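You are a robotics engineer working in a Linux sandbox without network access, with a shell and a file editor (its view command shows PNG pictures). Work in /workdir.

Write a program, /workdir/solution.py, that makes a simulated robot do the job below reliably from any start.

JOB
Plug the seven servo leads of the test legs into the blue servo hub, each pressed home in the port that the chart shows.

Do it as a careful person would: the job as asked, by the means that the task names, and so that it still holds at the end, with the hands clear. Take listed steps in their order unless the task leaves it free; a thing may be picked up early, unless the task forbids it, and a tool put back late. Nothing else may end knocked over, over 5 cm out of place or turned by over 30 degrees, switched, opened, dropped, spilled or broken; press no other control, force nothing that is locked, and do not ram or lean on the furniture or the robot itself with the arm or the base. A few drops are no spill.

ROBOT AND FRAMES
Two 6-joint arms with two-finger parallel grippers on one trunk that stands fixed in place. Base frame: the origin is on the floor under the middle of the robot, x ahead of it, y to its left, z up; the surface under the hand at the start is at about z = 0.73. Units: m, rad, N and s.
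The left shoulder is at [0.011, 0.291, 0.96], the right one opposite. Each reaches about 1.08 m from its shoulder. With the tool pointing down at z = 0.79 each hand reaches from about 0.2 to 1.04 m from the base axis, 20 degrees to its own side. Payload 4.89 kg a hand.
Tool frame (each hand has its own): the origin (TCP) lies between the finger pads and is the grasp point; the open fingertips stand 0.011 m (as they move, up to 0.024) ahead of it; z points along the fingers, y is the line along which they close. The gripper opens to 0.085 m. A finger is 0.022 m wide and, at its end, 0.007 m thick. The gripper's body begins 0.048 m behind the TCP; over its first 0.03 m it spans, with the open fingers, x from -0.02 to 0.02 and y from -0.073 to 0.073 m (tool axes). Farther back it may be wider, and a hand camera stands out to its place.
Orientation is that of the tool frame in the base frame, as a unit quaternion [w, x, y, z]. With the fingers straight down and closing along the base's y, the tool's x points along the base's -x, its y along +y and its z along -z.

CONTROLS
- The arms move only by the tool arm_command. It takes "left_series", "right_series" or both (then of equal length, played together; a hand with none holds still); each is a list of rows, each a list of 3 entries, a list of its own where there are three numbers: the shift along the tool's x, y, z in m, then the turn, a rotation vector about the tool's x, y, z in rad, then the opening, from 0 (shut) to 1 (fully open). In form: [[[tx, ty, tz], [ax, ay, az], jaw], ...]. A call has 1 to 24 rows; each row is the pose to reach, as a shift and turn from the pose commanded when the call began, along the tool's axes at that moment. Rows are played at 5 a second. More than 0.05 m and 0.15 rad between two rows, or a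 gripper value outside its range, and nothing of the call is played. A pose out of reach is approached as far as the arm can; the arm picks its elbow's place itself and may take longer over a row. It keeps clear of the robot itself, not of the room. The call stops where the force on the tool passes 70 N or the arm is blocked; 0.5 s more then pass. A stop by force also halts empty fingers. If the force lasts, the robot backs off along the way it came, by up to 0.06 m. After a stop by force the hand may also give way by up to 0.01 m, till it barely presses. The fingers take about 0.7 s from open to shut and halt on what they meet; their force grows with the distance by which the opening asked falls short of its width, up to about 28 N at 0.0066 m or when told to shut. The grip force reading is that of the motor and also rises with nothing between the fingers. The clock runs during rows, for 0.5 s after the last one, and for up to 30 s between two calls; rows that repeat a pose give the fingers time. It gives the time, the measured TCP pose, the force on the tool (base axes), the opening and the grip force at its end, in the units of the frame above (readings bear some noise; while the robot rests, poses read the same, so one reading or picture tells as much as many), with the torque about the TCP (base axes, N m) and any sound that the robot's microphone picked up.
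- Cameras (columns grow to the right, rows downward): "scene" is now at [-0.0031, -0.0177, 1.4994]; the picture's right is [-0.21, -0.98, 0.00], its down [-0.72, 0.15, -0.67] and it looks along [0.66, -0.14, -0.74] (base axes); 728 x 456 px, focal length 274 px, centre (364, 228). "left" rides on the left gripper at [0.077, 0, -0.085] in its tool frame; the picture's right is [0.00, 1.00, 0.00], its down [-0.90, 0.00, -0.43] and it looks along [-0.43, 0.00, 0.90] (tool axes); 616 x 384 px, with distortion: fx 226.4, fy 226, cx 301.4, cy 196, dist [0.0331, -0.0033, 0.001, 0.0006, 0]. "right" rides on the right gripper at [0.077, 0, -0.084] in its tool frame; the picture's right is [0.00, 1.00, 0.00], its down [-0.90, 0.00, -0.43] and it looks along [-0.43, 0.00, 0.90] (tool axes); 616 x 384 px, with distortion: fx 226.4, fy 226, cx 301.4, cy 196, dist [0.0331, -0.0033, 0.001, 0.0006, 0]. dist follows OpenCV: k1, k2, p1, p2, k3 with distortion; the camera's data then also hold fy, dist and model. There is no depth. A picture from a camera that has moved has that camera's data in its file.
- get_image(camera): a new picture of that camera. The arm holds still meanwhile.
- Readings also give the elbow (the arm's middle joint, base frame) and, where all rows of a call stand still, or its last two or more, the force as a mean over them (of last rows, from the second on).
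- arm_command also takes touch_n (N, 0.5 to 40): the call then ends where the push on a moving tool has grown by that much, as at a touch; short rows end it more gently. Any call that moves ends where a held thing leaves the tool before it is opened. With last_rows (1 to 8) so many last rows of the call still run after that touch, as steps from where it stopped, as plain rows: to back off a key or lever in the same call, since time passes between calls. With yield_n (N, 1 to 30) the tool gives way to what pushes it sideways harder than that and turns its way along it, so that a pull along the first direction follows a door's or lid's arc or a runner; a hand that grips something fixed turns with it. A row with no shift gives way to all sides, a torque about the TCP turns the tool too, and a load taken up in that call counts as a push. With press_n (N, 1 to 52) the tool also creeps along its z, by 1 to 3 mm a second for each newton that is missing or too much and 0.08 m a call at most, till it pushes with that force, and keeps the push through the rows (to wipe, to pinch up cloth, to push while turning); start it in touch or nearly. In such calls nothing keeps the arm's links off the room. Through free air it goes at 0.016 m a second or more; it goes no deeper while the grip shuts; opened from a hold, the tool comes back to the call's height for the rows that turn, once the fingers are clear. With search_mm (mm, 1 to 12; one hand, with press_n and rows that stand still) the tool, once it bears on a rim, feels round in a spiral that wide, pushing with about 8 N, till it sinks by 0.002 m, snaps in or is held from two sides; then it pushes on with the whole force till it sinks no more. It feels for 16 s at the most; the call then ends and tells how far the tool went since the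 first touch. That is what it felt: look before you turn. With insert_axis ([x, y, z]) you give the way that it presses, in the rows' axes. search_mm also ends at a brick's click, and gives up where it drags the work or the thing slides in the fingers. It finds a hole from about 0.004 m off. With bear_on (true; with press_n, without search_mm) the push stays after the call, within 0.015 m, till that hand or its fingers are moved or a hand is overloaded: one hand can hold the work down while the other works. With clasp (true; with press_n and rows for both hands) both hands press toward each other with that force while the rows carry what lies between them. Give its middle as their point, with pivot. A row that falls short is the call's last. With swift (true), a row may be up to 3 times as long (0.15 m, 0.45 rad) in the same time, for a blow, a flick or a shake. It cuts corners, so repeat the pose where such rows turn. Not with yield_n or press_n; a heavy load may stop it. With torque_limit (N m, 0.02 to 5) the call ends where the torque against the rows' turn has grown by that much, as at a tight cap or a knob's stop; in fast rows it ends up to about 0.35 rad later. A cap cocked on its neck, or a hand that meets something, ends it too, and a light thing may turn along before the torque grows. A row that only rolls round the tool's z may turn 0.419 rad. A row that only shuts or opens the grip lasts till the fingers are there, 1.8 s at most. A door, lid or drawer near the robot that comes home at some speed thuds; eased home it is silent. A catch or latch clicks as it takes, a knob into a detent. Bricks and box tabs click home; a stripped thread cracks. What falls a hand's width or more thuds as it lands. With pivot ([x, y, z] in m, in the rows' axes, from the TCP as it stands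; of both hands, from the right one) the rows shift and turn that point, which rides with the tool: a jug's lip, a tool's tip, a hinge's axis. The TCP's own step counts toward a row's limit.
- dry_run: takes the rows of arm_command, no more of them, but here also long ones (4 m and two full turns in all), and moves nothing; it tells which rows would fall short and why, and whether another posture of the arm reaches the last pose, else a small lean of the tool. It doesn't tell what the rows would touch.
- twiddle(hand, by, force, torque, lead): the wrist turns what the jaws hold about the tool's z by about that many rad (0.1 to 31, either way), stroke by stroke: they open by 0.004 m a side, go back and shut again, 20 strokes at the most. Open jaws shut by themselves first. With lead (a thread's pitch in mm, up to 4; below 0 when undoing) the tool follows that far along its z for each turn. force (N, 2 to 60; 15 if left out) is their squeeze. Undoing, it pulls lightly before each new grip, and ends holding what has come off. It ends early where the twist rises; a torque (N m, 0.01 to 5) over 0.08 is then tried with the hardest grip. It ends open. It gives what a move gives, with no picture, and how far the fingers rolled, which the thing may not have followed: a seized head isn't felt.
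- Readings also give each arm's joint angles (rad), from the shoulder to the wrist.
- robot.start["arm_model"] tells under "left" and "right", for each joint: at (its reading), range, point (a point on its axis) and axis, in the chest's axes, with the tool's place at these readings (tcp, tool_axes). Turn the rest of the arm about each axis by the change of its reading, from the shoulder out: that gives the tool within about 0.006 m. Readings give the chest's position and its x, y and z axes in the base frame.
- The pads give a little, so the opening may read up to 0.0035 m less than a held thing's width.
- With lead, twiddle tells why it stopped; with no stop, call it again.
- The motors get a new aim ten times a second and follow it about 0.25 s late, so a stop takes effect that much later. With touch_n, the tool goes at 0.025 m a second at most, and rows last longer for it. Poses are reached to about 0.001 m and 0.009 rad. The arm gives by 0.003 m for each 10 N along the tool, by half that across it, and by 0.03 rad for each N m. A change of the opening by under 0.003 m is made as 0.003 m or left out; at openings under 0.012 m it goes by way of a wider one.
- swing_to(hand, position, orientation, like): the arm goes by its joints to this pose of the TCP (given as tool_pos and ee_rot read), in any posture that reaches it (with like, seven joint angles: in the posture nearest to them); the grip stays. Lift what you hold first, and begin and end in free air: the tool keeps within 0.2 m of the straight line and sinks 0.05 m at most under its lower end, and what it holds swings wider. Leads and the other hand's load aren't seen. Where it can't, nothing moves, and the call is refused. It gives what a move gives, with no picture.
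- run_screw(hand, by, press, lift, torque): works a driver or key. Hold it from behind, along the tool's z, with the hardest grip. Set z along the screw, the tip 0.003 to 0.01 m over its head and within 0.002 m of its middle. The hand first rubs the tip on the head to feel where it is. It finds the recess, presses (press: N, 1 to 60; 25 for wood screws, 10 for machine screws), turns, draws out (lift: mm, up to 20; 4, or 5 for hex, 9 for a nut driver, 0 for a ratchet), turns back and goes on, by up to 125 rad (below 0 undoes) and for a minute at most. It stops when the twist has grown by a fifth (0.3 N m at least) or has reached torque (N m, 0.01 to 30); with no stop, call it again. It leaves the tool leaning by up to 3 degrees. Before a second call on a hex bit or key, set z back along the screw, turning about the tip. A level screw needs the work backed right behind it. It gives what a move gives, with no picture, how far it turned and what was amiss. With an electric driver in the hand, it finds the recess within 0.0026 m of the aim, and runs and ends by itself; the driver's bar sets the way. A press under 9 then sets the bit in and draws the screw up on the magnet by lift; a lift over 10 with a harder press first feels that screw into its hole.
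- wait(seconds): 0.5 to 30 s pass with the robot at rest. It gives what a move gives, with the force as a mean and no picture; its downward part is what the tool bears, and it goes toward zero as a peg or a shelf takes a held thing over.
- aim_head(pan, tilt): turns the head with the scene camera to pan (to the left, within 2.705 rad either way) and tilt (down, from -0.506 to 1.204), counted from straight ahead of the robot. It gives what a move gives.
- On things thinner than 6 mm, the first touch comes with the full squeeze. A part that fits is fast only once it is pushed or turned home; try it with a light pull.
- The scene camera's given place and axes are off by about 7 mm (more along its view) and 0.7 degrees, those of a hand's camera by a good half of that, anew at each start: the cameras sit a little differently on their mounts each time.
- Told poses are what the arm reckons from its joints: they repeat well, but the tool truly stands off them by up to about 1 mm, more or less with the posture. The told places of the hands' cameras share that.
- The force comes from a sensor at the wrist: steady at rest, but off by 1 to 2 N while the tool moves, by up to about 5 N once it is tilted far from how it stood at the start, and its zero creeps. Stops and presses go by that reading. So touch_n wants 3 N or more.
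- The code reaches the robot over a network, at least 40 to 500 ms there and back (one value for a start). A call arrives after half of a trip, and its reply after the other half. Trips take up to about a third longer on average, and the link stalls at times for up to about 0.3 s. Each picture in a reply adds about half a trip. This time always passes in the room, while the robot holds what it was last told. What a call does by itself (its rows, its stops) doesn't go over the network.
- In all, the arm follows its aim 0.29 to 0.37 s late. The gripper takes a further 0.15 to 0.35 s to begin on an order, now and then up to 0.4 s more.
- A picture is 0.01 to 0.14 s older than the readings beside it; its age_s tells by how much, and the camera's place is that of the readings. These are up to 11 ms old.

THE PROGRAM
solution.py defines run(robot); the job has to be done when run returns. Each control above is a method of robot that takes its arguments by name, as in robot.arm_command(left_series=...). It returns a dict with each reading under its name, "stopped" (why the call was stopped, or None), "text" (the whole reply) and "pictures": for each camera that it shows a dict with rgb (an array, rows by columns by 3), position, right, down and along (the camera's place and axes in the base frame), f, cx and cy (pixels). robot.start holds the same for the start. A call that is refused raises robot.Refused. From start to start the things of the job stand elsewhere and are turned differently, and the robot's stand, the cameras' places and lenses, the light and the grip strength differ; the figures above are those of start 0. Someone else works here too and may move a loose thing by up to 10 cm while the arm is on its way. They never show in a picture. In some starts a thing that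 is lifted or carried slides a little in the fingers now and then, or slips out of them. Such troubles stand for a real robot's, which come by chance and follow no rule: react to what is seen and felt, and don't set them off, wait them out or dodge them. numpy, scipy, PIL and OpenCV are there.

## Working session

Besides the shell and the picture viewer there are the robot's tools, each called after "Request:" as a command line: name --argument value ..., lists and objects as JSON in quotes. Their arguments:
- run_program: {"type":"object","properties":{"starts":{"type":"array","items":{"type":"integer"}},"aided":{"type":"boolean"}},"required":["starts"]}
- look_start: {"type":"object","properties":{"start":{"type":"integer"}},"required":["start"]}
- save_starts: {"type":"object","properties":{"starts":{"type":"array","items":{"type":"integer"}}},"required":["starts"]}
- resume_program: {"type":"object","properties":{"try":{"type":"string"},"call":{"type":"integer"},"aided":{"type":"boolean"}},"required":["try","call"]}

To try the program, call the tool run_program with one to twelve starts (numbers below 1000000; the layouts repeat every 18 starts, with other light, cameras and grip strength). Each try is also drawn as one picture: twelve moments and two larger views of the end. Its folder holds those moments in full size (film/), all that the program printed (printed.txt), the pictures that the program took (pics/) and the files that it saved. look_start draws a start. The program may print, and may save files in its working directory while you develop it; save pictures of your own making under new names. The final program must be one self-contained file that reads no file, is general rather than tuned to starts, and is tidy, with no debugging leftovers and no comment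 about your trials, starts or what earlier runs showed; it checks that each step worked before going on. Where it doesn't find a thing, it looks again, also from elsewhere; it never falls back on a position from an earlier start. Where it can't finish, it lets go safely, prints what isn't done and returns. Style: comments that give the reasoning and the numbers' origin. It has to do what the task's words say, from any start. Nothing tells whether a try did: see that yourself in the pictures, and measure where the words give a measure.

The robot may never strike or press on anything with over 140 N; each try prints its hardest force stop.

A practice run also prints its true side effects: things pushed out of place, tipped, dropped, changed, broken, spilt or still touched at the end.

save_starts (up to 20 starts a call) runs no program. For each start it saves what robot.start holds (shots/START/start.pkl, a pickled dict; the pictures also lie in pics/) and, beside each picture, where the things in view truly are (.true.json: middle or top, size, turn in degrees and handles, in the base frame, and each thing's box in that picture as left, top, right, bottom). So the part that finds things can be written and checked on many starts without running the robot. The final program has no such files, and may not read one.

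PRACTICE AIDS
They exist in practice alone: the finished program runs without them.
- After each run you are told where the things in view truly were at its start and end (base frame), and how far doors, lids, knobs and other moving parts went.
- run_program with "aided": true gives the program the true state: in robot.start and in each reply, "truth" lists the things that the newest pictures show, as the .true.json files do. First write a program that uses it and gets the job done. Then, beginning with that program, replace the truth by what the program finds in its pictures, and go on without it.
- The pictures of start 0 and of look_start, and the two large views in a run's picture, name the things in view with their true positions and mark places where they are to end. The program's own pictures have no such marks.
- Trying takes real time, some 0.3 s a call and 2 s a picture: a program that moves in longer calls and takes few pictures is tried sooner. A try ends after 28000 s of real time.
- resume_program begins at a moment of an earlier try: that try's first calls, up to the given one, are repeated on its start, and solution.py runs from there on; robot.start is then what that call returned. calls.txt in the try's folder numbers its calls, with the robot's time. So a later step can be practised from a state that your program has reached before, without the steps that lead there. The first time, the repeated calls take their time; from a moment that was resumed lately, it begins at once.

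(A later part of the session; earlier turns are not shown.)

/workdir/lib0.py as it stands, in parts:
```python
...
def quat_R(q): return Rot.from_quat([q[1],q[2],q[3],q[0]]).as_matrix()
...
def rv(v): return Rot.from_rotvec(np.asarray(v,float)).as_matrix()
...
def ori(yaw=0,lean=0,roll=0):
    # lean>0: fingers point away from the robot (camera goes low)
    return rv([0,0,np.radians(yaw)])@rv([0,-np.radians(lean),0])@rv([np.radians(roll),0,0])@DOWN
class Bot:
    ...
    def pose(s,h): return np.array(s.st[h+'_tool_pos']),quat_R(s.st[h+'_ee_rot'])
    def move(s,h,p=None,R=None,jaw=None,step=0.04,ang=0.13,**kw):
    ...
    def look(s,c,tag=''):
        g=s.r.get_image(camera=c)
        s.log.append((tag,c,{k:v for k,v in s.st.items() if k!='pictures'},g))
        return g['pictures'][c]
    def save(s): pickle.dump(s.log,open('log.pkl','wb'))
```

View /workdir/v/a.png

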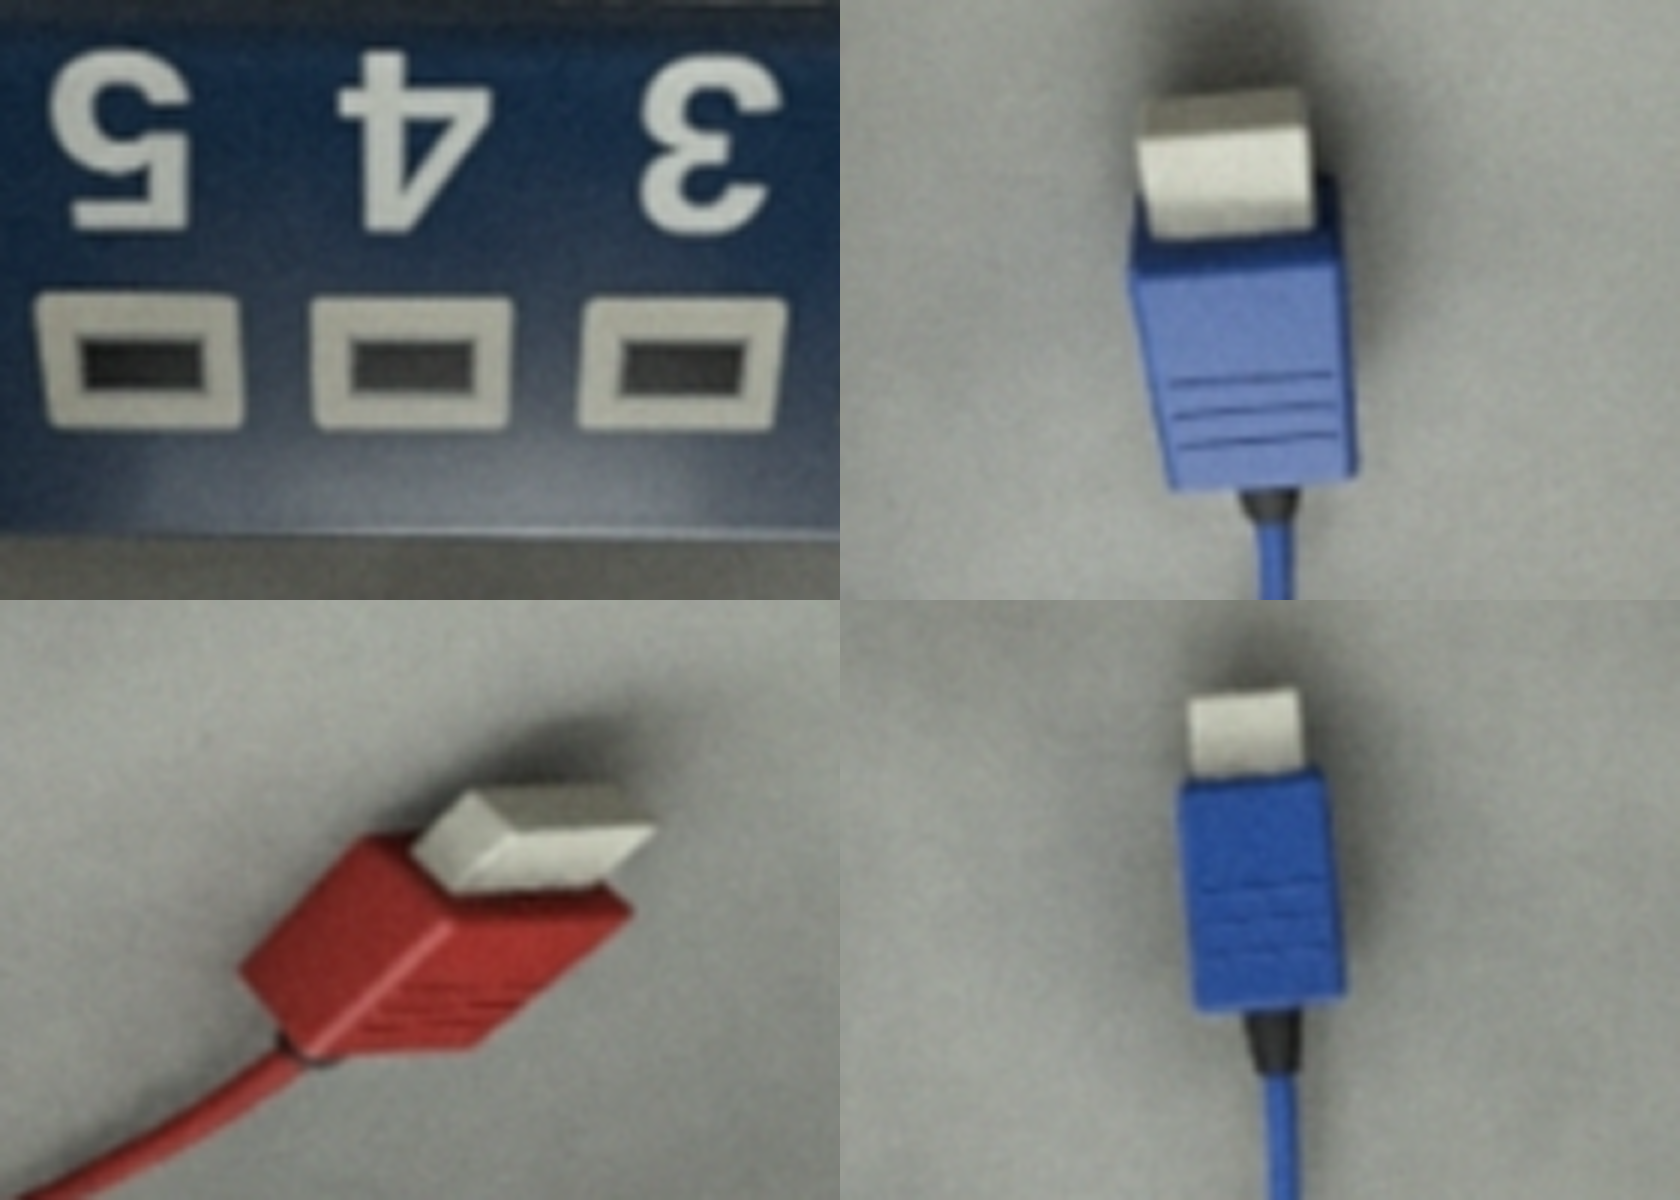

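View /workdir/runs/004_start1/film.png

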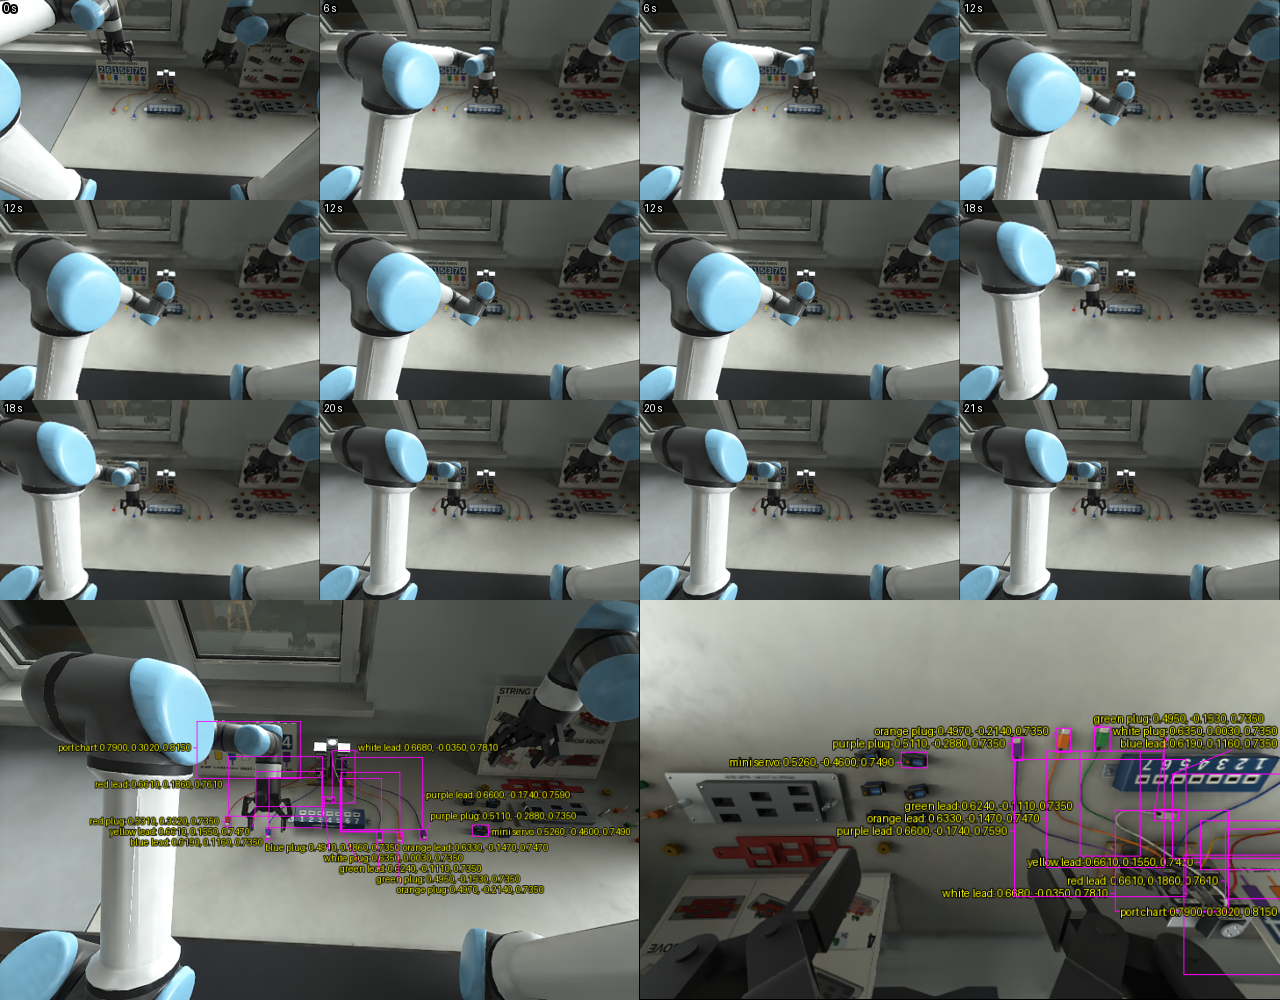

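```bash
cd /workdir; python3 - <<'E'
import pickle,numpy as np
from lib0 import *
np.set_printoptions(precision=4,suppress=True,linewidth=200)
for i in range(18):
    s=pickle.load(open(f'shots/{i}/start.pkl','rb'))
    for h in ['left','right']:
        p=s['pictures'][h]; R=quat_R(s[h+'_ee_rot']); t=np.array(s[h+'_tool_pos'])
        print(i,h,t,R.T@(p['position']-t),R.T@p['along'],R.T@p['right'],p['f'],p.get('fy'),p['cx'],p['cy'],p.get('dist'),p.get('model'),p['rgb'].shape)
    p=s['pictures']['scene']; print('   ',p['position'],p['f'],p['rgb'].shape,p.get('dist'),s['head pan, tilt'],s['chest position'])
E
```

```text
0 left [0.5529 0.0884 1.0038] [ 0.0776  0.0004 -0.0849] [-0.429   0.0008  0.9033] [ 0.0014  1.     -0.0001] 226.4 226.0 301.4 196.0 [ 0.0331 -0.0033  0.001   0.0006  0.    ] radial (384, 616, 3)
0 right [ 0.6126 -0.5054  0.9904] [ 0.0768  0.0007 -0.0844] [-0.4296  0.0004  0.903 ] [0.0009 1.     0.    ] 226.4 226.0 301.4 196.0 [ 0.0331 -0.0033  0.001   0.0006  0.    ] radial (384, 616, 3)
    [-0.0031 -0.0177  1.4994] 274.5 (456, 728, 3) None [-0.211, 0.831] [0.0, -0.0, 0.9599]
1 left [0.5851 0.2218 1.0763] [ 0.0759  0.0002 -0.0849] [-0.4313 -0.0028  0.9022] [-0.0002  1.      0.0031] 226.4 226.0 301.4 196.0 [ 0.0331 -0.0033  0.001   0.0006  0.    ] radial (384, 616, 3)
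1 right [ 0.5972 -0.2433  1.0383] [ 0.0769 -0.0006 -0.0846] [-0.4318 -0.0023  0.9019] [0.0003 1.     0.0026] 226.4 226.0 301.4 196.0 [ 0.0331 -0.0033  0.001   0.0006  0.    ] radial (384, 616, 3)
    [-0.0039  0.004   1.4957] 333.6 (456, 728, 3) None [0.049, 0.874] [0.0, 0.0, 0.96]
2 left [0.642  0.0804 0.9924] [ 0.0759  0.0005 -0.0848] [-0.4303 -0.0007  0.9027] [0.     1.     0.0007] 226.4 226.0 301.4 196.0 [ 0.0331 -0.0033  0.001   0.0006  0.    ] radial (384, 616, 3)
2 right [ 0.6437 -0.4065  1.0706] [ 0.0771 -0.0006 -0.0845] [-0.4315 -0.0007  0.9021] [0.0005 1.     0.0011] 226.4 226.0 301.4 196.0 [ 0.0331 -0.0033  0.001   0.0006  0.    ] radial (384, 616, 3)
    [-0.0044 -0.0148  1.4968] 281.3 (456, 728, 3) None [-0.18, 0.862] [0.0, -0.0, 0.96]
3 left [0.62   0.1175 1.0053] [ 0.077   0.0005 -0.085 ] [-0.4304  0.0019  0.9027] [ 0.0025  1.     -0.001 ] 226.4 226.0 301.4 196.0 [ 0.0331 -0.0033  0.001   0.0006  0.    ] radial (384, 616, 3)
3 right [ 0.5179 -0.3179  1.0057] [ 0.0765 -0.0001 -0.0843] [-0.4307  0.0021  0.9025] [ 0.0022  1.     -0.0012] 226.4 226.0 301.4 196.0 [ 0.0331 -0.0033  0.001   0.0006  0.    ] radial (384, 616, 3)
    [-0.0051 -0.0173  1.4966] 298.3 (456, 728, 3) None [-0.211, 0.864] [0.0, -0.0001, 0.96]
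4 left [0.5891 0.1541 1.0493] [ 0.0764  0.0011 -0.0849] [-0.4301 -0.0005  0.9027] [-0.0005  1.      0.0003] 226.4 226.0 301.4 196.0 [ 0.0331 -0.0033  0.001   0.0006  0.    ] radial (384, 616, 3)
4 right [ 0.5157 -0.317   1.0308] [ 0.0764 -0.0005 -0.0846] [-0.43   -0.0002  0.9029] [0.0012 1.     0.0008] 226.4 226.0 301.4 196.0 [ 0.0331 -0.0033  0.001   0.0006  0.    ] radial (384, 616, 3)
    [-0.003  -0.0146  1.4988] 370.5 (456, 728, 3) None [-0.175, 0.838] [0.0002, -0.0001, 0.9601]
5 left [0.6556 0.334  1.0302] [ 0.0762  0.0004 -0.085 ] [-0.4304 -0.0006  0.9026] [-0.0004  1.      0.0005] 226.4 226.0 301.4 196.0 [ 0.0331 -0.0033  0.001   0.0006  0.    ] radial (384, 616, 3)
5 right [ 0.5134 -0.2249  0.9913] [ 0.0768 -0.0005 -0.0845] [-0.4303 -0.0011  0.9027] [0.0002 1.     0.0012] 226.4 226.0 301.4 196.0 [ 0.0331 -0.0033  0.001   0.0006  0.    ] radial (384, 616, 3)
    [-0.0012 -0.0007  1.4997] 377.9 (456, 728, 3) None [-0.009, 0.827] [0.0001, -0.0001, 0.9599]
6 left [0.5823 0.2753 0.9914] [ 0.0772  0.0008 -0.0848] [-0.4299  0.0004  0.9028] [-0.0007  1.     -0.0007] 226.4 226.0 301.4 196.0 [ 0.0331 -0.0033  0.001   0.0006  0.    ] radial (384, 616, 3)
6 right [ 0.5213 -0.2076  1.0597] [ 0.076  -0.0002 -0.0848] [-0.4291 -0.001   0.9033] [-0.0014  1.      0.0004] 226.4 226.0 301.4 196.0 [ 0.0331 -0.0033  0.001   0.0006  0.    ] radial (384, 616, 3)
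    [-0.0052  0.033   1.5035] 278.9 (456, 728, 3) None [0.389, 0.782] [0.0, -0.0002, 0.9599]
7 left [0.6865 0.2478 0.9886] [ 0.0765  0.0004 -0.0848] [-0.4316 -0.0006  0.902 ] [0.     1.     0.0007] 226.4 226.0 301.4 196.0 [ 0.0331 -0.0033  0.001   0.0006  0.    ] radial (384, 616, 3)
7 right [ 0.572  -0.3277  1.0333] [ 0.0765 -0.0006 -0.0846] [-0.432  -0.0008  0.9019] [0.     1.     0.0009] 226.4 226.0 301.4 196.0 [ 0.0331 -0.0033  0.001   0.0006  0.    ] radial (384, 616, 3)
    [-0.0021 -0.0126  1.4997] 333.6 (456, 728, 3) None [-0.148, 0.827] [-0.0, 0.0, 0.96]
8 left [0.6913 0.3802 1.006 ] [ 0.0769  0.0007 -0.0849] [-0.4297 -0.0007  0.903 ] [0.0002 1.     0.0008] 226.4 226.0 301.4 196.0 [ 0.0331 -0.0033  0.001   0.0006  0.    ] radial (384, 616, 3)
8 right [ 0.6099 -0.2399  1.059 ] [ 0.0761 -0.0003 -0.0844] [-0.4297 -0.0004  0.903 ] [0.0001 1.     0.0005] 226.4 226.0 301.4 196.0 [ 0.0331 -0.0033  0.001   0.0006  0.    ] radial (384, 616, 3)
    [-0.0037  0.0025  1.4959] 298.9 (456, 728, 3) None [0.03, 0.873] [0.0001, 0.0, 0.96]
9 left [0.5263 0.1919 1.0566] [ 0.0761  0.0008 -0.085 ] [-0.4302 -0.0002  0.9027] [-0.0004  1.     -0.0001] 226.4 226.0 301.4 196.0 [ 0.0331 -0.0033  0.001   0.0006  0.    ] radial (384, 616, 3)
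9 right [ 0.6684 -0.4098  1.05  ] [ 0.0767 -0.0005 -0.0844] [-0.4313 -0.0007  0.9022] [0.     1.     0.0008] 226.4 226.0 301.4 196.0 [ 0.0331 -0.0033  0.001   0.0006  0.    ] radial (384, 616, 3)
    [ 0.0057 -0.0104  1.5131] 363.5 (456, 728, 3) None [-0.113, 0.675] [-0.0002, 0.0001, 0.9601]
10 left [0.5796 0.1729 1.0373] [ 0.0759  0.0003 -0.0849] [-0.4295  0.0002  0.9031] [-0.0001  1.     -0.0003] 226.4 226.0 301.4 196.0 [ 0.0331 -0.0033  0.001   0.0006  0.    ] radial (384, 616, 3)
10 right [ 0.6848 -0.3228  1.0374] [ 0.0772 -0.0004 -0.0846] [-0.4301 -0.0005  0.9028] [-0.0005  1.      0.0002] 226.4 226.0 301.4 196.0 [ 0.0331 -0.0033  0.001   0.0006  0.    ] radial (384, 616, 3)
    [-0.0027 -0.0026  1.4974] 323.1 (456, 728, 3) None [-0.031, 0.853] [-0.0, -0.0, 0.96]
11 left [0.5879 0.277  1.0814] [ 0.0779 -0.0004 -0.0851] [-0.4289  0.      0.9033] [-0.0007  1.     -0.0004] 226.4 226.0 301.4 196.0 [ 0.0331 -0.0033  0.001   0.0006  0.    ] radial (384, 616, 3)
11 right [ 0.5373 -0.3003  0.9843] [ 0.0769  0.0007 -0.0847] [-0.4288  0.0007  0.9034] [ 0.0008  1.     -0.0005] 226.4 226.0 301.4 196.0 [ 0.0331 -0.0033  0.001   0.0006  0.    ] radial (384, 616, 3)
    [-0.0051 -0.012   1.4952] 330.5 (456, 728, 3) None [-0.148, 0.881] [-0.0001, -0.0002, 0.9599]
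12 left [0.6555 0.3476 0.9939] [ 0.076   0.     -0.0852] [-0.4302 -0.0006  0.9027] [-0.0017  1.     -0.0002] 226.4 226.0 301.4 196.0 [ 0.0331 -0.0033  0.001   0.0006  0.    ] radial (384, 616, 3)
12 right [ 0.6254 -0.2848  1.0732] [ 0.077  -0.0009 -0.0844] [-0.4302 -0.0004  0.9028] [-0.0018  1.     -0.0004] 226.4 226.0 301.4 196.0 [ 0.0331 -0.0033  0.001   0.0006  0.    ] radial (384, 616, 3)
    [-0.0024  0.0069  1.4983] 275.7 (456, 728, 3) None [0.082, 0.845] [-0.0, 0.0, 0.9602]
13 left [0.5457 0.129  0.9788] [ 0.0764  0.0003 -0.0847] [-0.4302  0.0009  0.9027] [ 0.0005  1.     -0.0008] 226.4 226.0 301.4 196.0 [ 0.0331 -0.0033  0.001   0.0006  0.    ] radial (384, 616, 3)
13 right [ 0.6324 -0.3378  1.0331] [ 0.077  -0.0006 -0.0846] [-0.4298  0.0006  0.9029] [ 0.0004  1.     -0.0004] 226.4 226.0 301.4 196.0 [ 0.0331 -0.0033  0.001   0.0006  0.    ] radial (384, 616, 3)
    [ 0.0009 -0.0055  1.5032] 353.8 (456, 728, 3) None [-0.063, 0.785] [-0.0, -0.0001, 0.9599]
14 left [0.6806 0.3039 1.0246] [ 0.076  -0.0006 -0.0847] [-0.4298 -0.0008  0.9029] [0.0005 1.     0.001 ] 226.4 226.0 301.4 196.0 [ 0.0331 -0.0033  0.001   0.0006  0.    ] radial (384, 616, 3)
14 right [ 0.6149 -0.3181  1.0705] [ 0.0773 -0.0005 -0.0846] [-0.4301 -0.0008  0.9028] [0.0006 1.     0.0012] 226.4 226.0 301.4 196.0 [ 0.0331 -0.0033  0.001   0.0006  0.    ] radial (384, 616, 3)
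    [-0.0018  0.0008  1.4987] 350.1 (456, 728, 3) None [0.009, 0.84] [-0.0001, -0.0001, 0.9599]
15 left [0.5565 0.2279 1.0183] [ 0.0759  0.0006 -0.085 ] [-0.4288 -0.0001  0.9035] [0.0008 1.     0.0005] 226.4 226.0 301.4 196.0 [ 0.0331 -0.0033  0.001   0.0006  0.    ] radial (384, 616, 3)
15 right [ 0.5319 -0.1767  1.02  ] [ 0.0766 -0.0007 -0.0846] [-0.4295  0.0003  0.903 ] [0.001  1.     0.0003] 226.4 226.0 301.4 196.0 [ 0.0331 -0.0033  0.001   0.0006  0.    ] radial (384, 616, 3)
    [-0.0005  0.0013  1.5006] 371.2 (456, 728, 3) None [0.016, 0.817] [0.0001, 0.0001, 0.96]
16 left [0.62   0.2569 0.9901] [ 0.0762  0.0001 -0.0851] [-0.4297  0.0003  0.903 ] [-0.0009  1.     -0.0007] 226.4 226.0 301.4 196.0 [ 0.0331 -0.0033  0.001   0.0006  0.    ] radial (384, 616, 3)
16 right [ 0.5735 -0.2873  1.0515] [ 0.0768 -0.0003 -0.0846] [-0.4296 -0.0012  0.903 ] [-0.0006  1.      0.0009] 226.4 226.0 301.4 196.0 [ 0.0331 -0.0033  0.001   0.0006  0.    ] radial (384, 616, 3)
    [-0.0009 -0.0031  1.5001] 341.1 (456, 728, 3) None [-0.037, 0.822] [-0.0001, 0.0, 0.9599]
17 left [0.6525 0.2132 1.0043] [ 0.0771  0.0008 -0.085 ] [-0.4296 -0.0002  0.903 ] [-0.0001  1.      0.0001] 226.4 226.0 301.4 196.0 [ 0.0331 -0.0033  0.001   0.0006  0.    ] radial (384, 616, 3)
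17 right [ 0.6393 -0.2926  0.9866] [ 0.0761 -0.0002 -0.0846] [-0.429   0.001   0.9034] [ 0.0009  1.     -0.0006] 226.4 226.0 301.4 196.0 [ 0.0331 -0.0033  0.001   0.0006  0.    ] radial (384, 616, 3)
    [-0.0018  0.0019  1.4986] 310.3 (456, 728, 3) None [0.021, 0.84] [-0.0, -0.0001, 0.9601]
```

```bash
cd /workdir; python3 - <<'E'
import cv2,numpy as np
for k,h in enumerate(['left']):
    ims=[]
    for i in [0,2,3,4,6,7,9,10,11,12,15,16]:
        im=cv2.imread(f'shots/{i}/pics/000_{["left","right"][i%2]}.png')
        cv2.putText(im,str(i),(5,25),0,0.8,(0,255,255),2)
        ims.append(im)
    cv2.imwrite(f'v/a.png',np.vstack([np.hstack(ims[j*3:j*3+3]) for j in range(4)]))
E
```

```text
(no output)
```

View /workdir/v/a.png

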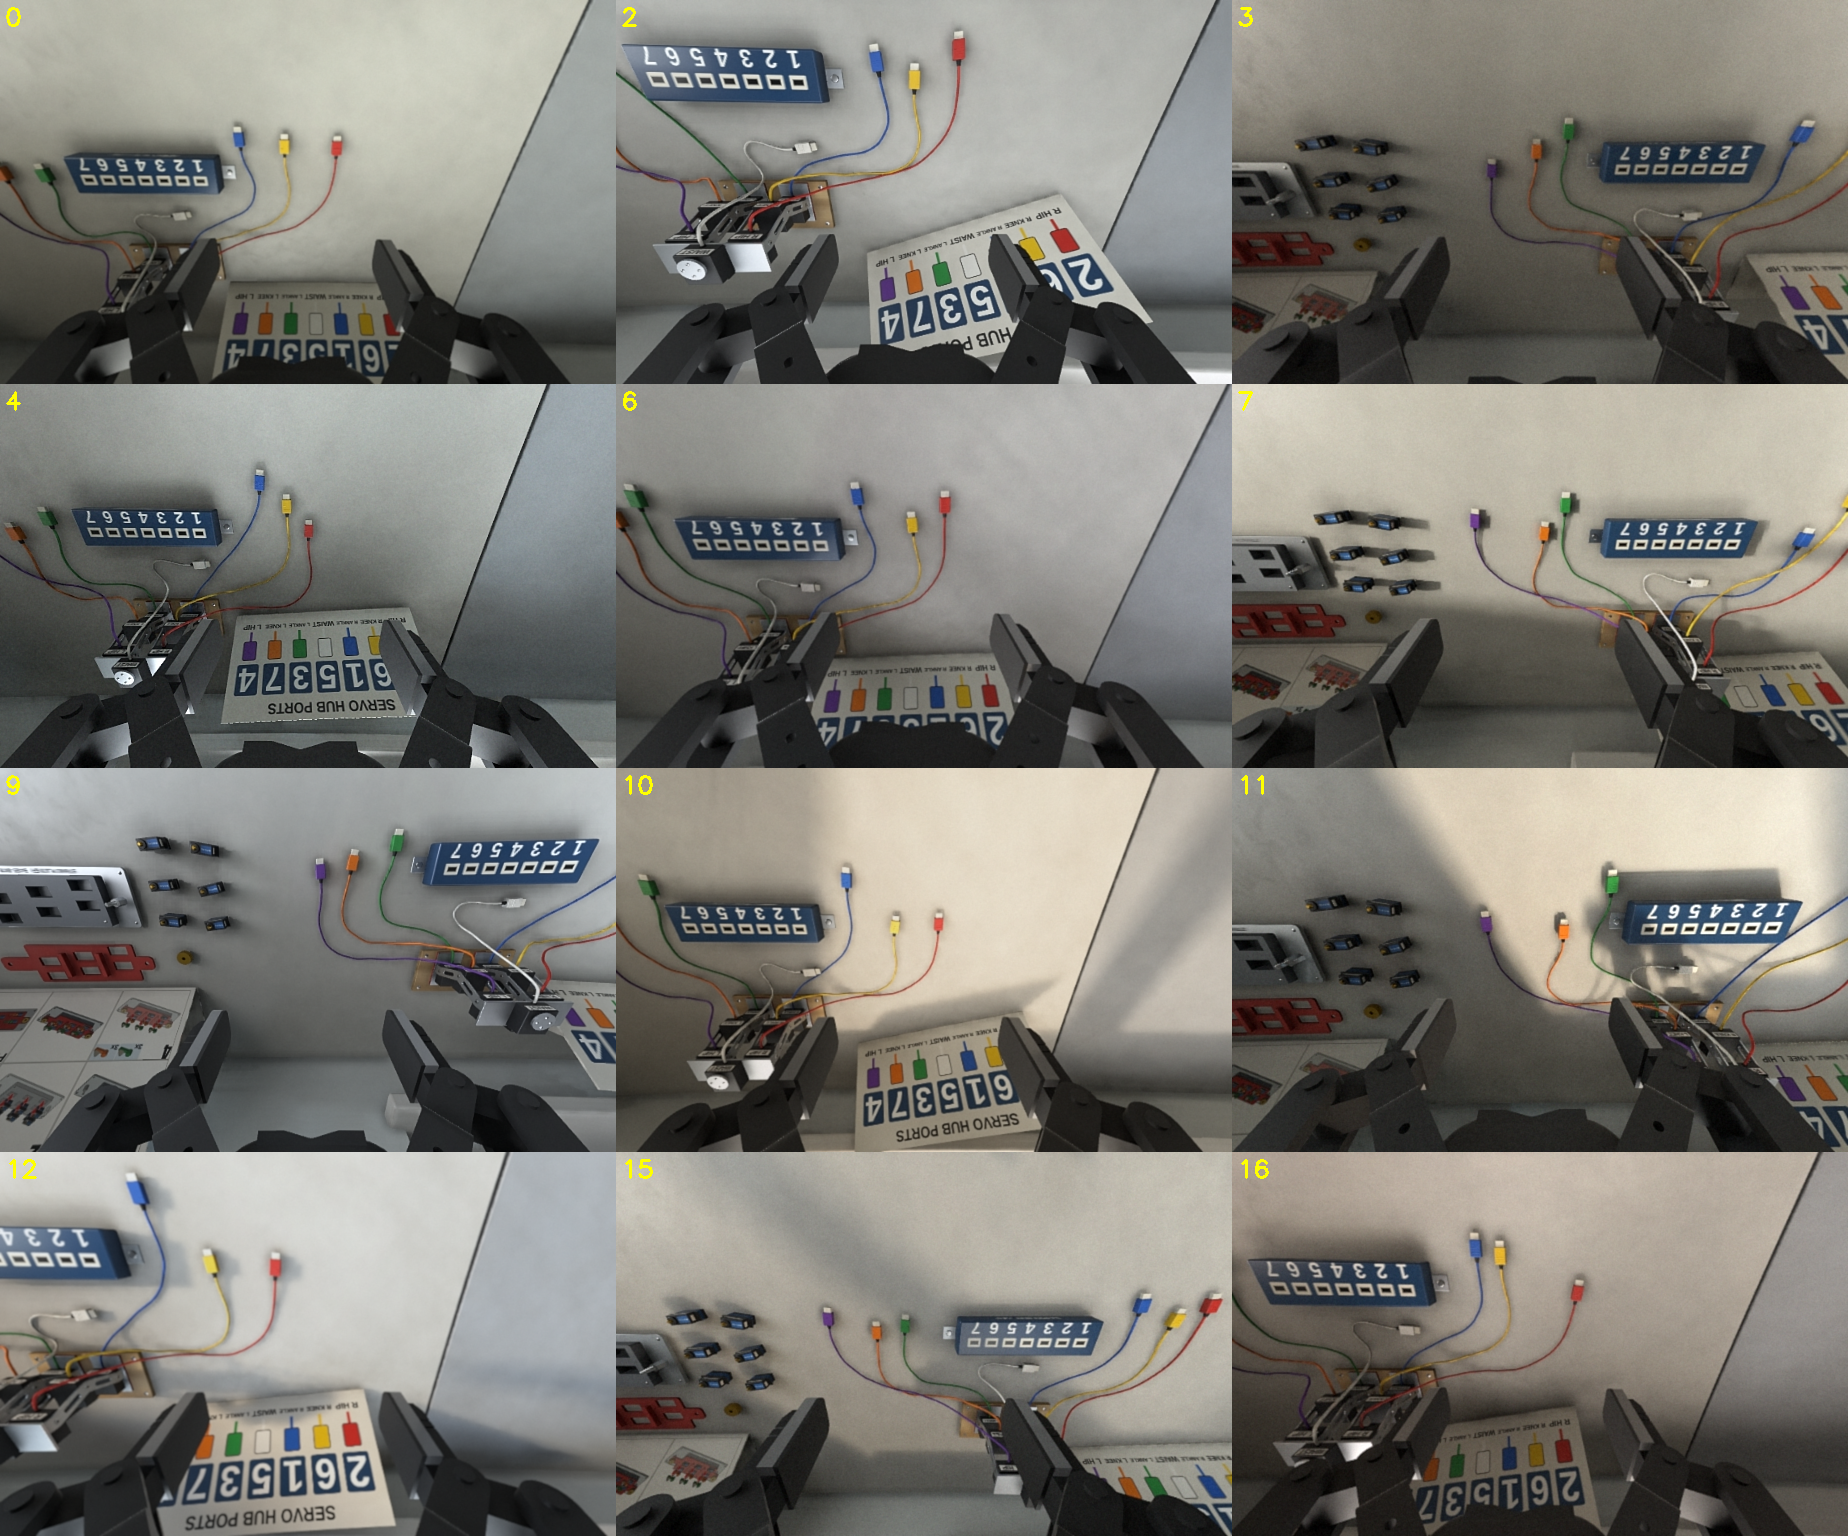

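```bash
cd /workdir; cat > cam0.py <<'E'
import numpy as np, cv2
from lib0 import *
class Cam:
    def __init__(s,p,corr=None):
        s.rgb=p['rgb']; s.p=p
        R=np.array([p['right'],p['down'],p['along']],float).T
        u,_,vt=np.linalg.svd(R); s.R=u@vt; s.t=np.array(p['position'],float)
        if corr is not None:
            s.t=s.t+s.R@corr[:3]; s.R=s.R@rv(corr[3:6])
        s.K=np.array([[p['f'],0,p['cx']],[0,p.get('fy',p['f']),p['cy']],[0,0,1.]]); s.d=np.array(p.get('dist',[0]*5),float)
    def proj(s,P):
        Q=(np.asarray(P,float)-s.t)@s.R
        x=Q[...,0]/Q[...,2]; y=Q[...,1]/Q[...,2]; r=x*x+y*y; k1,k2,p1,p2,k3=s.d
        g=1+r*(k1+r*(k2+r*k3))
        return np.stack([(x*g+2*p1*x*y+p2*(r+2*x*x))*s.K[0,0]+s.K[0,2],(y*g+p1*(r+2*y*y)+2*p2*x*y)*s.K[1,1]+s.K[1,2]],-1)
    def ray(s,uv):
        n=cv2.undistortPoints(np.asarray(uv,float).reshape(-1,1,2),s.K,s.d).reshape(-1,2)
        return np.c_[n,np.ones(len(n))]@s.R.T
    def onz(s,uv,z):
        r=s.ray(uv); return s.t+r*((z-s.t[2])/r[:,2])[:,None]
    def ortho(s,o,a,b,w,h,res):
        j,i=np.meshgrid(np.arange(w)-(w-1)/2,np.arange(h)-(h-1)/2)
        P=np.asarray(o)+j[...,None]*res*np.asarray(a)+i[...,None]*res*np.asarray(b)
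        uv=s.proj(P).astype(np.float32)
        return cv2.remap(s.rgb,uv[...,0],uv[...,1],cv2.INTER_CUBIC)
E
python3 - <<'E'
from cam0 import *
from scipy.optimize import least_squares
np.set_printoptions(precision=4,suppress=True,linewidth=200)
L=pickle.load(open('runs/004_start1/log.pkl','rb'))
V=[]
for tag,c,st,g in L:
    if c!='left': continue
    p=g['pictures'][c]; R=quat_R(st['left_ee_rot']); t=np.array(st['left_tool_pos'])
    print(t,R.T@(p['position']-t),R.T@p['along'],R.T@p['right'])
    V.append(p)
# rough port centres by hand
obs={0:{1:(984-616,166),7:(849-616,165),4:(917-616,166)},1:{6:(1460-1232,254),2:(1602-1232,255),4:(1531-1232,254)},2:{7:(121,671-384),4:(254,670-384),2:(340,670-384)},3:{7:(777-616,604-384),4:(914-616,605-384),1:(1050-616,606-384)},4:{7:(1389-1232,567-384),4:(1533-1232,569-384),1:(1679-1232,570-384)}}
def refine(p,uv):
    g=cv2.cvtColor(p['rgb'],cv2.COLOR_RGB2GRAY).astype(float)
    x,y=map(int,uv)
    return uv
def res(x):
    r=[]
    for k,o in obs.items():
        c=Cam(V[k],x[5:11])
        for n,uv in o.items():
            P=x[:3]+(4-n)*x[4]*np.array([-np.sin(x[3]),np.cos(x[3]),0])
            r+=list(c.proj(P)-uv)
    return np.r_[r,x[5:8]/0.004*0.3,x[8:11]/0.007*0.3]
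o=least_squares(res,np.r_[0.57,0,0.76,0,0.026,np.zeros(6)]); print(o.x,np.std(o.fun))
x=o.x
ims=[Cam(V[k],x[5:11]).ortho(x[:3],[0,-1,0],[-1,0,0],1300,400,0.0002)[...,::-1] for k in (1,3,4)]
cv2.imwrite('v/a.png',np.vstack(ims))
ims=[Cam(V[k],x[5:11]).ortho([0.491,0.186,z],[0,-1,0],[-1,0,0],400,700,0.0001)[...,::-1] for k in (5,6,7) for z in (0.741,)]
cv2.imwrite('v/b.png',np.hstack(ims))
E
```

```text
[ 0.5499 -0.0006  0.9498] [ 0.0761  0.0003 -0.085 ] [-0.4307 -0.0039  0.9025] [-0.0004  1.      0.0042]
[0.5404 0.0005 0.8304] [ 0.0766  0.0005 -0.0848] [-0.4322 -0.0041  0.9018] [-0.0026  1.      0.0034]
[0.5295 0.0295 0.8004] [ 0.0764 -0.0002 -0.0849] [-0.431  -0.0014  0.9023] [-0.0004  1.      0.0013]
[0.5605 0.0007 0.8   ] [ 0.0763  0.0002 -0.0844] [-0.4339 -0.0036  0.901 ] [-0.0015  1.      0.0033]
[ 0.5593 -0.0005  0.8098] [ 0.0758  0.0005 -0.0846] [-0.4307 -0.0026  0.9025] [-0.0011  1.      0.0024]
[0.5292 0.1865 0.7648] [ 0.0761  0.0003 -0.0848] [-0.4323 -0.0037  0.9018] [-0.0009  1.      0.0036]
[0.491  0.1857 0.7653] [ 0.0766 -0.     -0.0855] [-0.4309 -0.0012  0.9025] [-0.0017  1.      0.0006]
[0.4897 0.1853 0.7649] [ 0.0766  0.0002 -0.0853] [-0.4319 -0.0035  0.9019] [-0.0021  1.      0.0029]
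[ 0.5568 -0.0005  0.7607  0.0082  0.028  -0.0008 -0.0017  0.0017  0.0128  0.01   -0.0131] 0.43870695433440204
```

View /workdir/v/a.png

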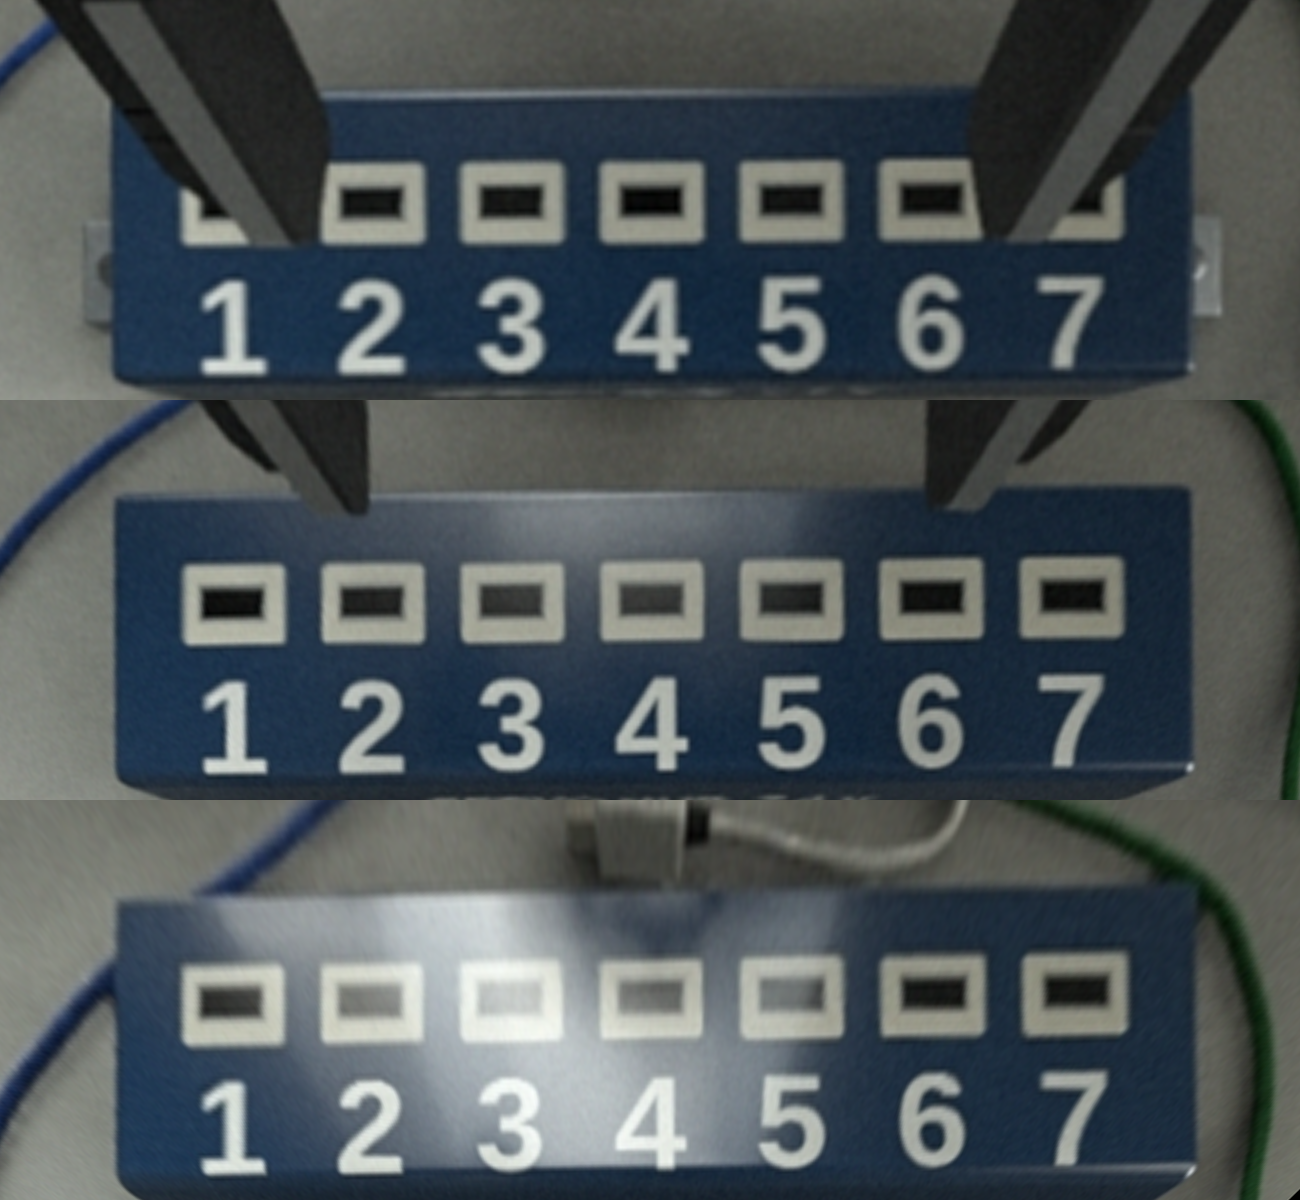

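View /workdir/v/b.png

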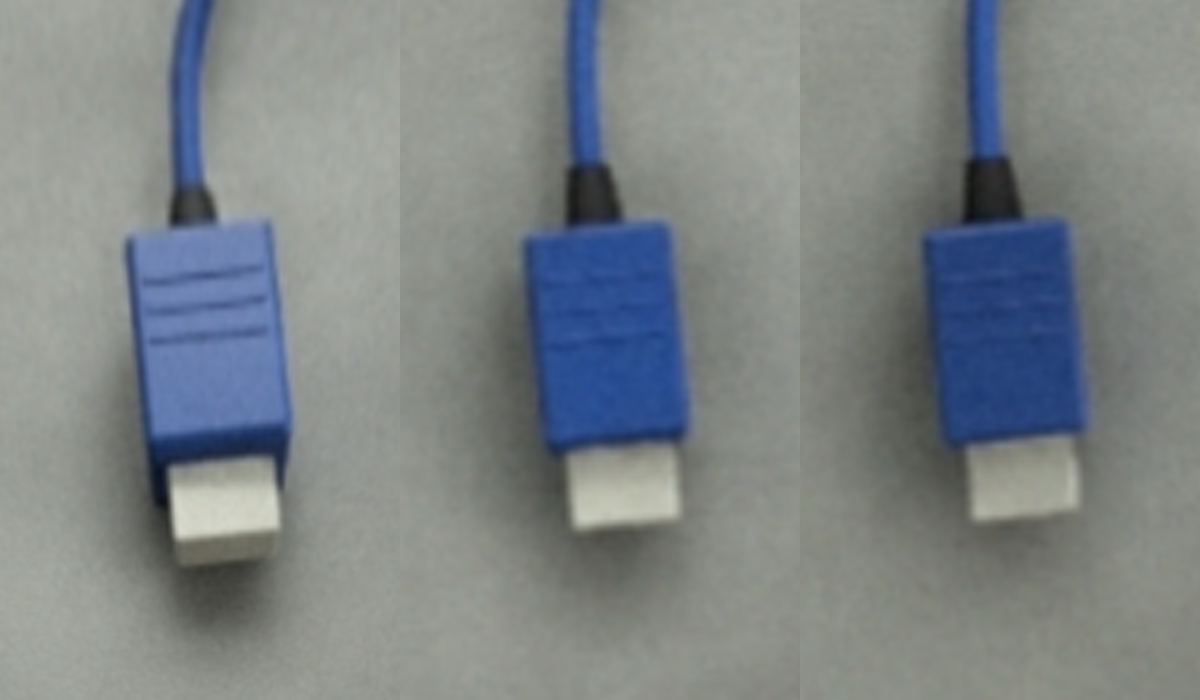

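```bash
cd /workdir; cat lib0.py > solution.py; cat >> solution.py <<'E'
def tr(st,n):
    for t in st.get('truth',[]):
        if t['name']==n: return t
def show(b,h):
    s=b.st; print('   ',s['text'].replace('\n',' | ')[:2000])
def run(robot):
    b=Bot(robot); h='left'
    t=tr(robot.start,'blue plug'); yaw=t['yaw']-90
    c=np.array(t['centre']); n=rv([0,0,np.radians(yaw)])@[-1,0,0]
    # plug frame: origin at the shoulder on the axis
    sh=c+n*(0.0185-0.009); sh[2]=0.7355
    Rg=ori(yaw,-45)
    apex=sh-n*0.017; apex[2]=0.7315
    tcp=apex-Rg@np.array([-0.011,0,0.0235])
    b.move('right',[0.49,0.03,0.90],ori(90,0),jaw=1)
    b.move(h,tcp+[0,0,0.08],Rg,jaw=0.4)
    b.move('right',[0.49,0.12,0.78],ori(90,35),jaw=1)
    b.move(h,tcp+[0,0,0.01],Rg); b.look(h); b.look('right')
    for i in range(3):
        b.st=robot.wait(seconds=0.5); print(b.st['left_tool_pos'],b.st['left_ee_rot']); p=b.look(h); print(p['position'],p['along'],p['right'])
    b.move(h,tcp,Rg,touch_n=4); b.look('right'); show(b,h)
    b.move(h,jaw=0); b.look(h); b.look('right'); show(b,h)
    p,R=b.pose(h)
    b.move(h,p+[0,0,0.02]); b.look(h); b.look('right')
    b.move('right',[0.55,-0.05,0.90],ori(90,20),jaw=1)
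    b.move(h,p+[0,0,0.09]); 
    loc=R.T@(sh-p); print(loc)
    port=np.array([0.5557,0.0835,0.760]); Ri=ori(0.7,45)
    b.move(h,port+[0,0,0.06]-Ri@loc,Ri); b.look(h)
    b.move('right',[0.555,0.01,0.80],ori(90,35),jaw=1)
    b.move(h,port+[0,0,0.012]-Ri@loc,Ri); b.look(h); b.look('right'); show(b,h)
    print(tr(b.log[-1][3],'blue plug'))
    ax=(Ri.T@[0,0,-1]).tolist()
    b.st=robot.arm_command(left_series=[[[0,0,0],[0,0,0],0]]*10,press_n=15,search_mm=4,insert_axis=ax); show(b,h)
    b.look(h); b.look('right')
    print(tr(b.log[-1][3],'blue plug'))
    b.save()
E
```

```text
(no output)
```

Request:
run_program --starts '[1]' --aided true

```text
start 1: the program ran to its end; ended at 37 s after 31 calls; force stops 0; side effects: wr right ankle plug is still touched; picture: runs/005_start1/film.png
truly, at the start (base frame, m): red lead middle [0.661, 0.186, 0.761]; red plug middle [0.531, 0.322, 0.735], turned 96.0 degrees; yellow lead middle [0.661, 0.155, 0.747]; yellow plug middle [0.549, 0.244, 0.735], turned 86.0 degrees; blue lead middle [0.619, 0.116, 0.735]; blue plug middle [0.491, 0.186, 0.735], turned 96.0 degrees; white lead middle [0.668, -0.035, 0.781]; white plug middle [0.635, 0.003, 0.735], turned -6.0 degrees; green lead middle [0.624, -0.111, 0.735]; green plug middle [0.495, -0.153, 0.735], turned 88.0 degrees; orange lead middle [0.633, -0.147, 0.747]; orange plug middle [0.497, -0.214, 0.735], turned 85.0 degrees; purple lead middle [0.66, -0.174, 0.759]; purple plug middle [0.511, -0.288, 0.735], turned 97.0 degrees; port chart middle [0.79, 0.302, 0.815], turned -90.0 degrees; mini servo middle [0.584, -0.46, 0.749], turned -78.0 degrees
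truly, at the end (base frame, m): red lead middle [0.661, 0.186, 0.761]; yellow lead middle [0.661, 0.155, 0.747]; yellow plug middle [0.549, 0.244, 0.735], turned 86.0 degrees; blue lead middle [0.631, 0.074, 0.793]; blue plug middle [0.555, 0.084, 0.771], turned 91.0 degrees; white lead middle [0.668, -0.035, 0.781]; white plug middle [0.635, 0.003, 0.735], turned -6.0 degrees; green lead middle [0.624, -0.111, 0.735]; green plug middle [0.495, -0.153, 0.735], turned 88.0 degrees; orange lead middle [0.633, -0.147, 0.747]; orange plug middle [0.497, -0.214, 0.735], turned 85.0 degrees; purple lead middle [0.66, -0.174, 0.759]; purple plug middle [0.511, -0.288, 0.735], turned 97.0 degrees; port chart middle [0.79, 0.302, 0.815], turned -90.0 degrees
 0.6] open 0.085 q [0.297, 0.618, 0.0, 1.941, 2.754, 0.991, -1.225]
left t=29.9 err mm [-0.1  0.   0.2] deg [-0.01 -0.03 -0.08] F [1.6, 0.2, 0.4] open 0.0148 q [0.538, 0.695, 0.0, 2.227, 3.63, 1.95, 0.407]
    time_s: 29.9 | left_tool_pos: [0.5349, 0.0843, 0.7984] | left_ee_rot: [0.383, -0.005, 0.924, 0.002] | left_wrist_force: [1.6, 0.2, 0.4] | left_torque: [-0.04, 0.19, -0.06] | left_opening: 0.0148 | left_gripper_force: 41.7 | left_joint angles: [0.538, 0.695, 0.0, 2.227, 3.63, 1.95, 0.407] | left_elbow: [0.29, 0.2739, 1.2859] | right_tool_pos: [0.5552, 0.0097, 0.7996] | right_ee_rot: [-0.212, 0.677, -0.672, -0.212] | right_wrist_force: [-0.6, 0.4, 0.7] | right_torque: [-0.12, -0.07, -0.06] | right_opening: 0.085 | right_gripper_force: 0.0 | right_joint angles: [0.297, 0.618, 0.0, 1.943, 2.758, 0.99, -1.223] | right_elbow: [0.2941, -0.341, 1.306] | left joints allow a turn about the tool's z of: [3.316, -2.618] | chest position: [0.0001, 0.0, 0.96] | chest axes: [[1.0, 0.0, -0.0001], [0.0, 1.0, 0.0], [0.0001, 0.0, 1.0]]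 | head pan, tilt: [0.049, 0.874]
{'name': 'blue plug', 'centre': [0.555, 0.085, 0.781], 'size': [0.015, 0.011, 0.037], 'yaw': 91.0, 'tilt': 2, 'foot_top_z': [0.762, 0.799]}
    time_s: 36.5 | left_tool_pos: [0.5336, 0.0837, 0.7866] | left_ee_rot: [0.415, -0.009, 0.91, 0.002] | left_wrist_force: [1.8, -1.4, 1.0] | left_mean force: [1.42, -0.04, 8.41] | left_torque: [0.05, 0.24, 0.01] | left_opening: 0.0148 | left_gripper_force: 42.2 | left_joint angles: [0.557, 0.775, 0.0, 2.222, 3.768, 1.99, 0.403] | left_elbow: [0.3089, 0.2567, 1.2637] | right_tool_pos: [0.555, 0.0097, 0.7998] | right_ee_rot: [-0.212, 0.677, -0.672, -0.212] | right_wrist_force: [-0.4, 0.6, 0.7] | right_mean force: [-0.56, 0.4, 0.52] | right_torque: [-0.15, -0.04, -0.04] | right_opening: 0.085 | right_gripper_force: 0.0 | right_joint angles: [0.297, 0.618, 0.0, 1.943, 2.758, 0.99, -1.223] | right_elbow: [0.293, -0.342, 1.3059] | left joints allow a turn about the tool's z of: [3.316, -2.618] | the left tool went since the first touch: [-0.0019, -0.0008, -0.0082] | chest position: [0.0, 0.0, 0.96] | chest axes: [[1.0, 0.0, 0.0], [0.0, 1.0, 0.0], [0.0, 0.0, 1.0]] | head pan, tilt: [0.049, 0.874] | heard: snap | stopped in row 10 (left hand): it sank and bears again, or is held from two sides; the commanded pose is now the measured one
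{'name': 'blue plug', 'centre': [0.555, 0.084, 0.771], 'size': [0.015, 0.011, 0.037], 'yaw': 91.0, 'tilt': 3, 'foot_top_z': [0.752, 0.789]}
```

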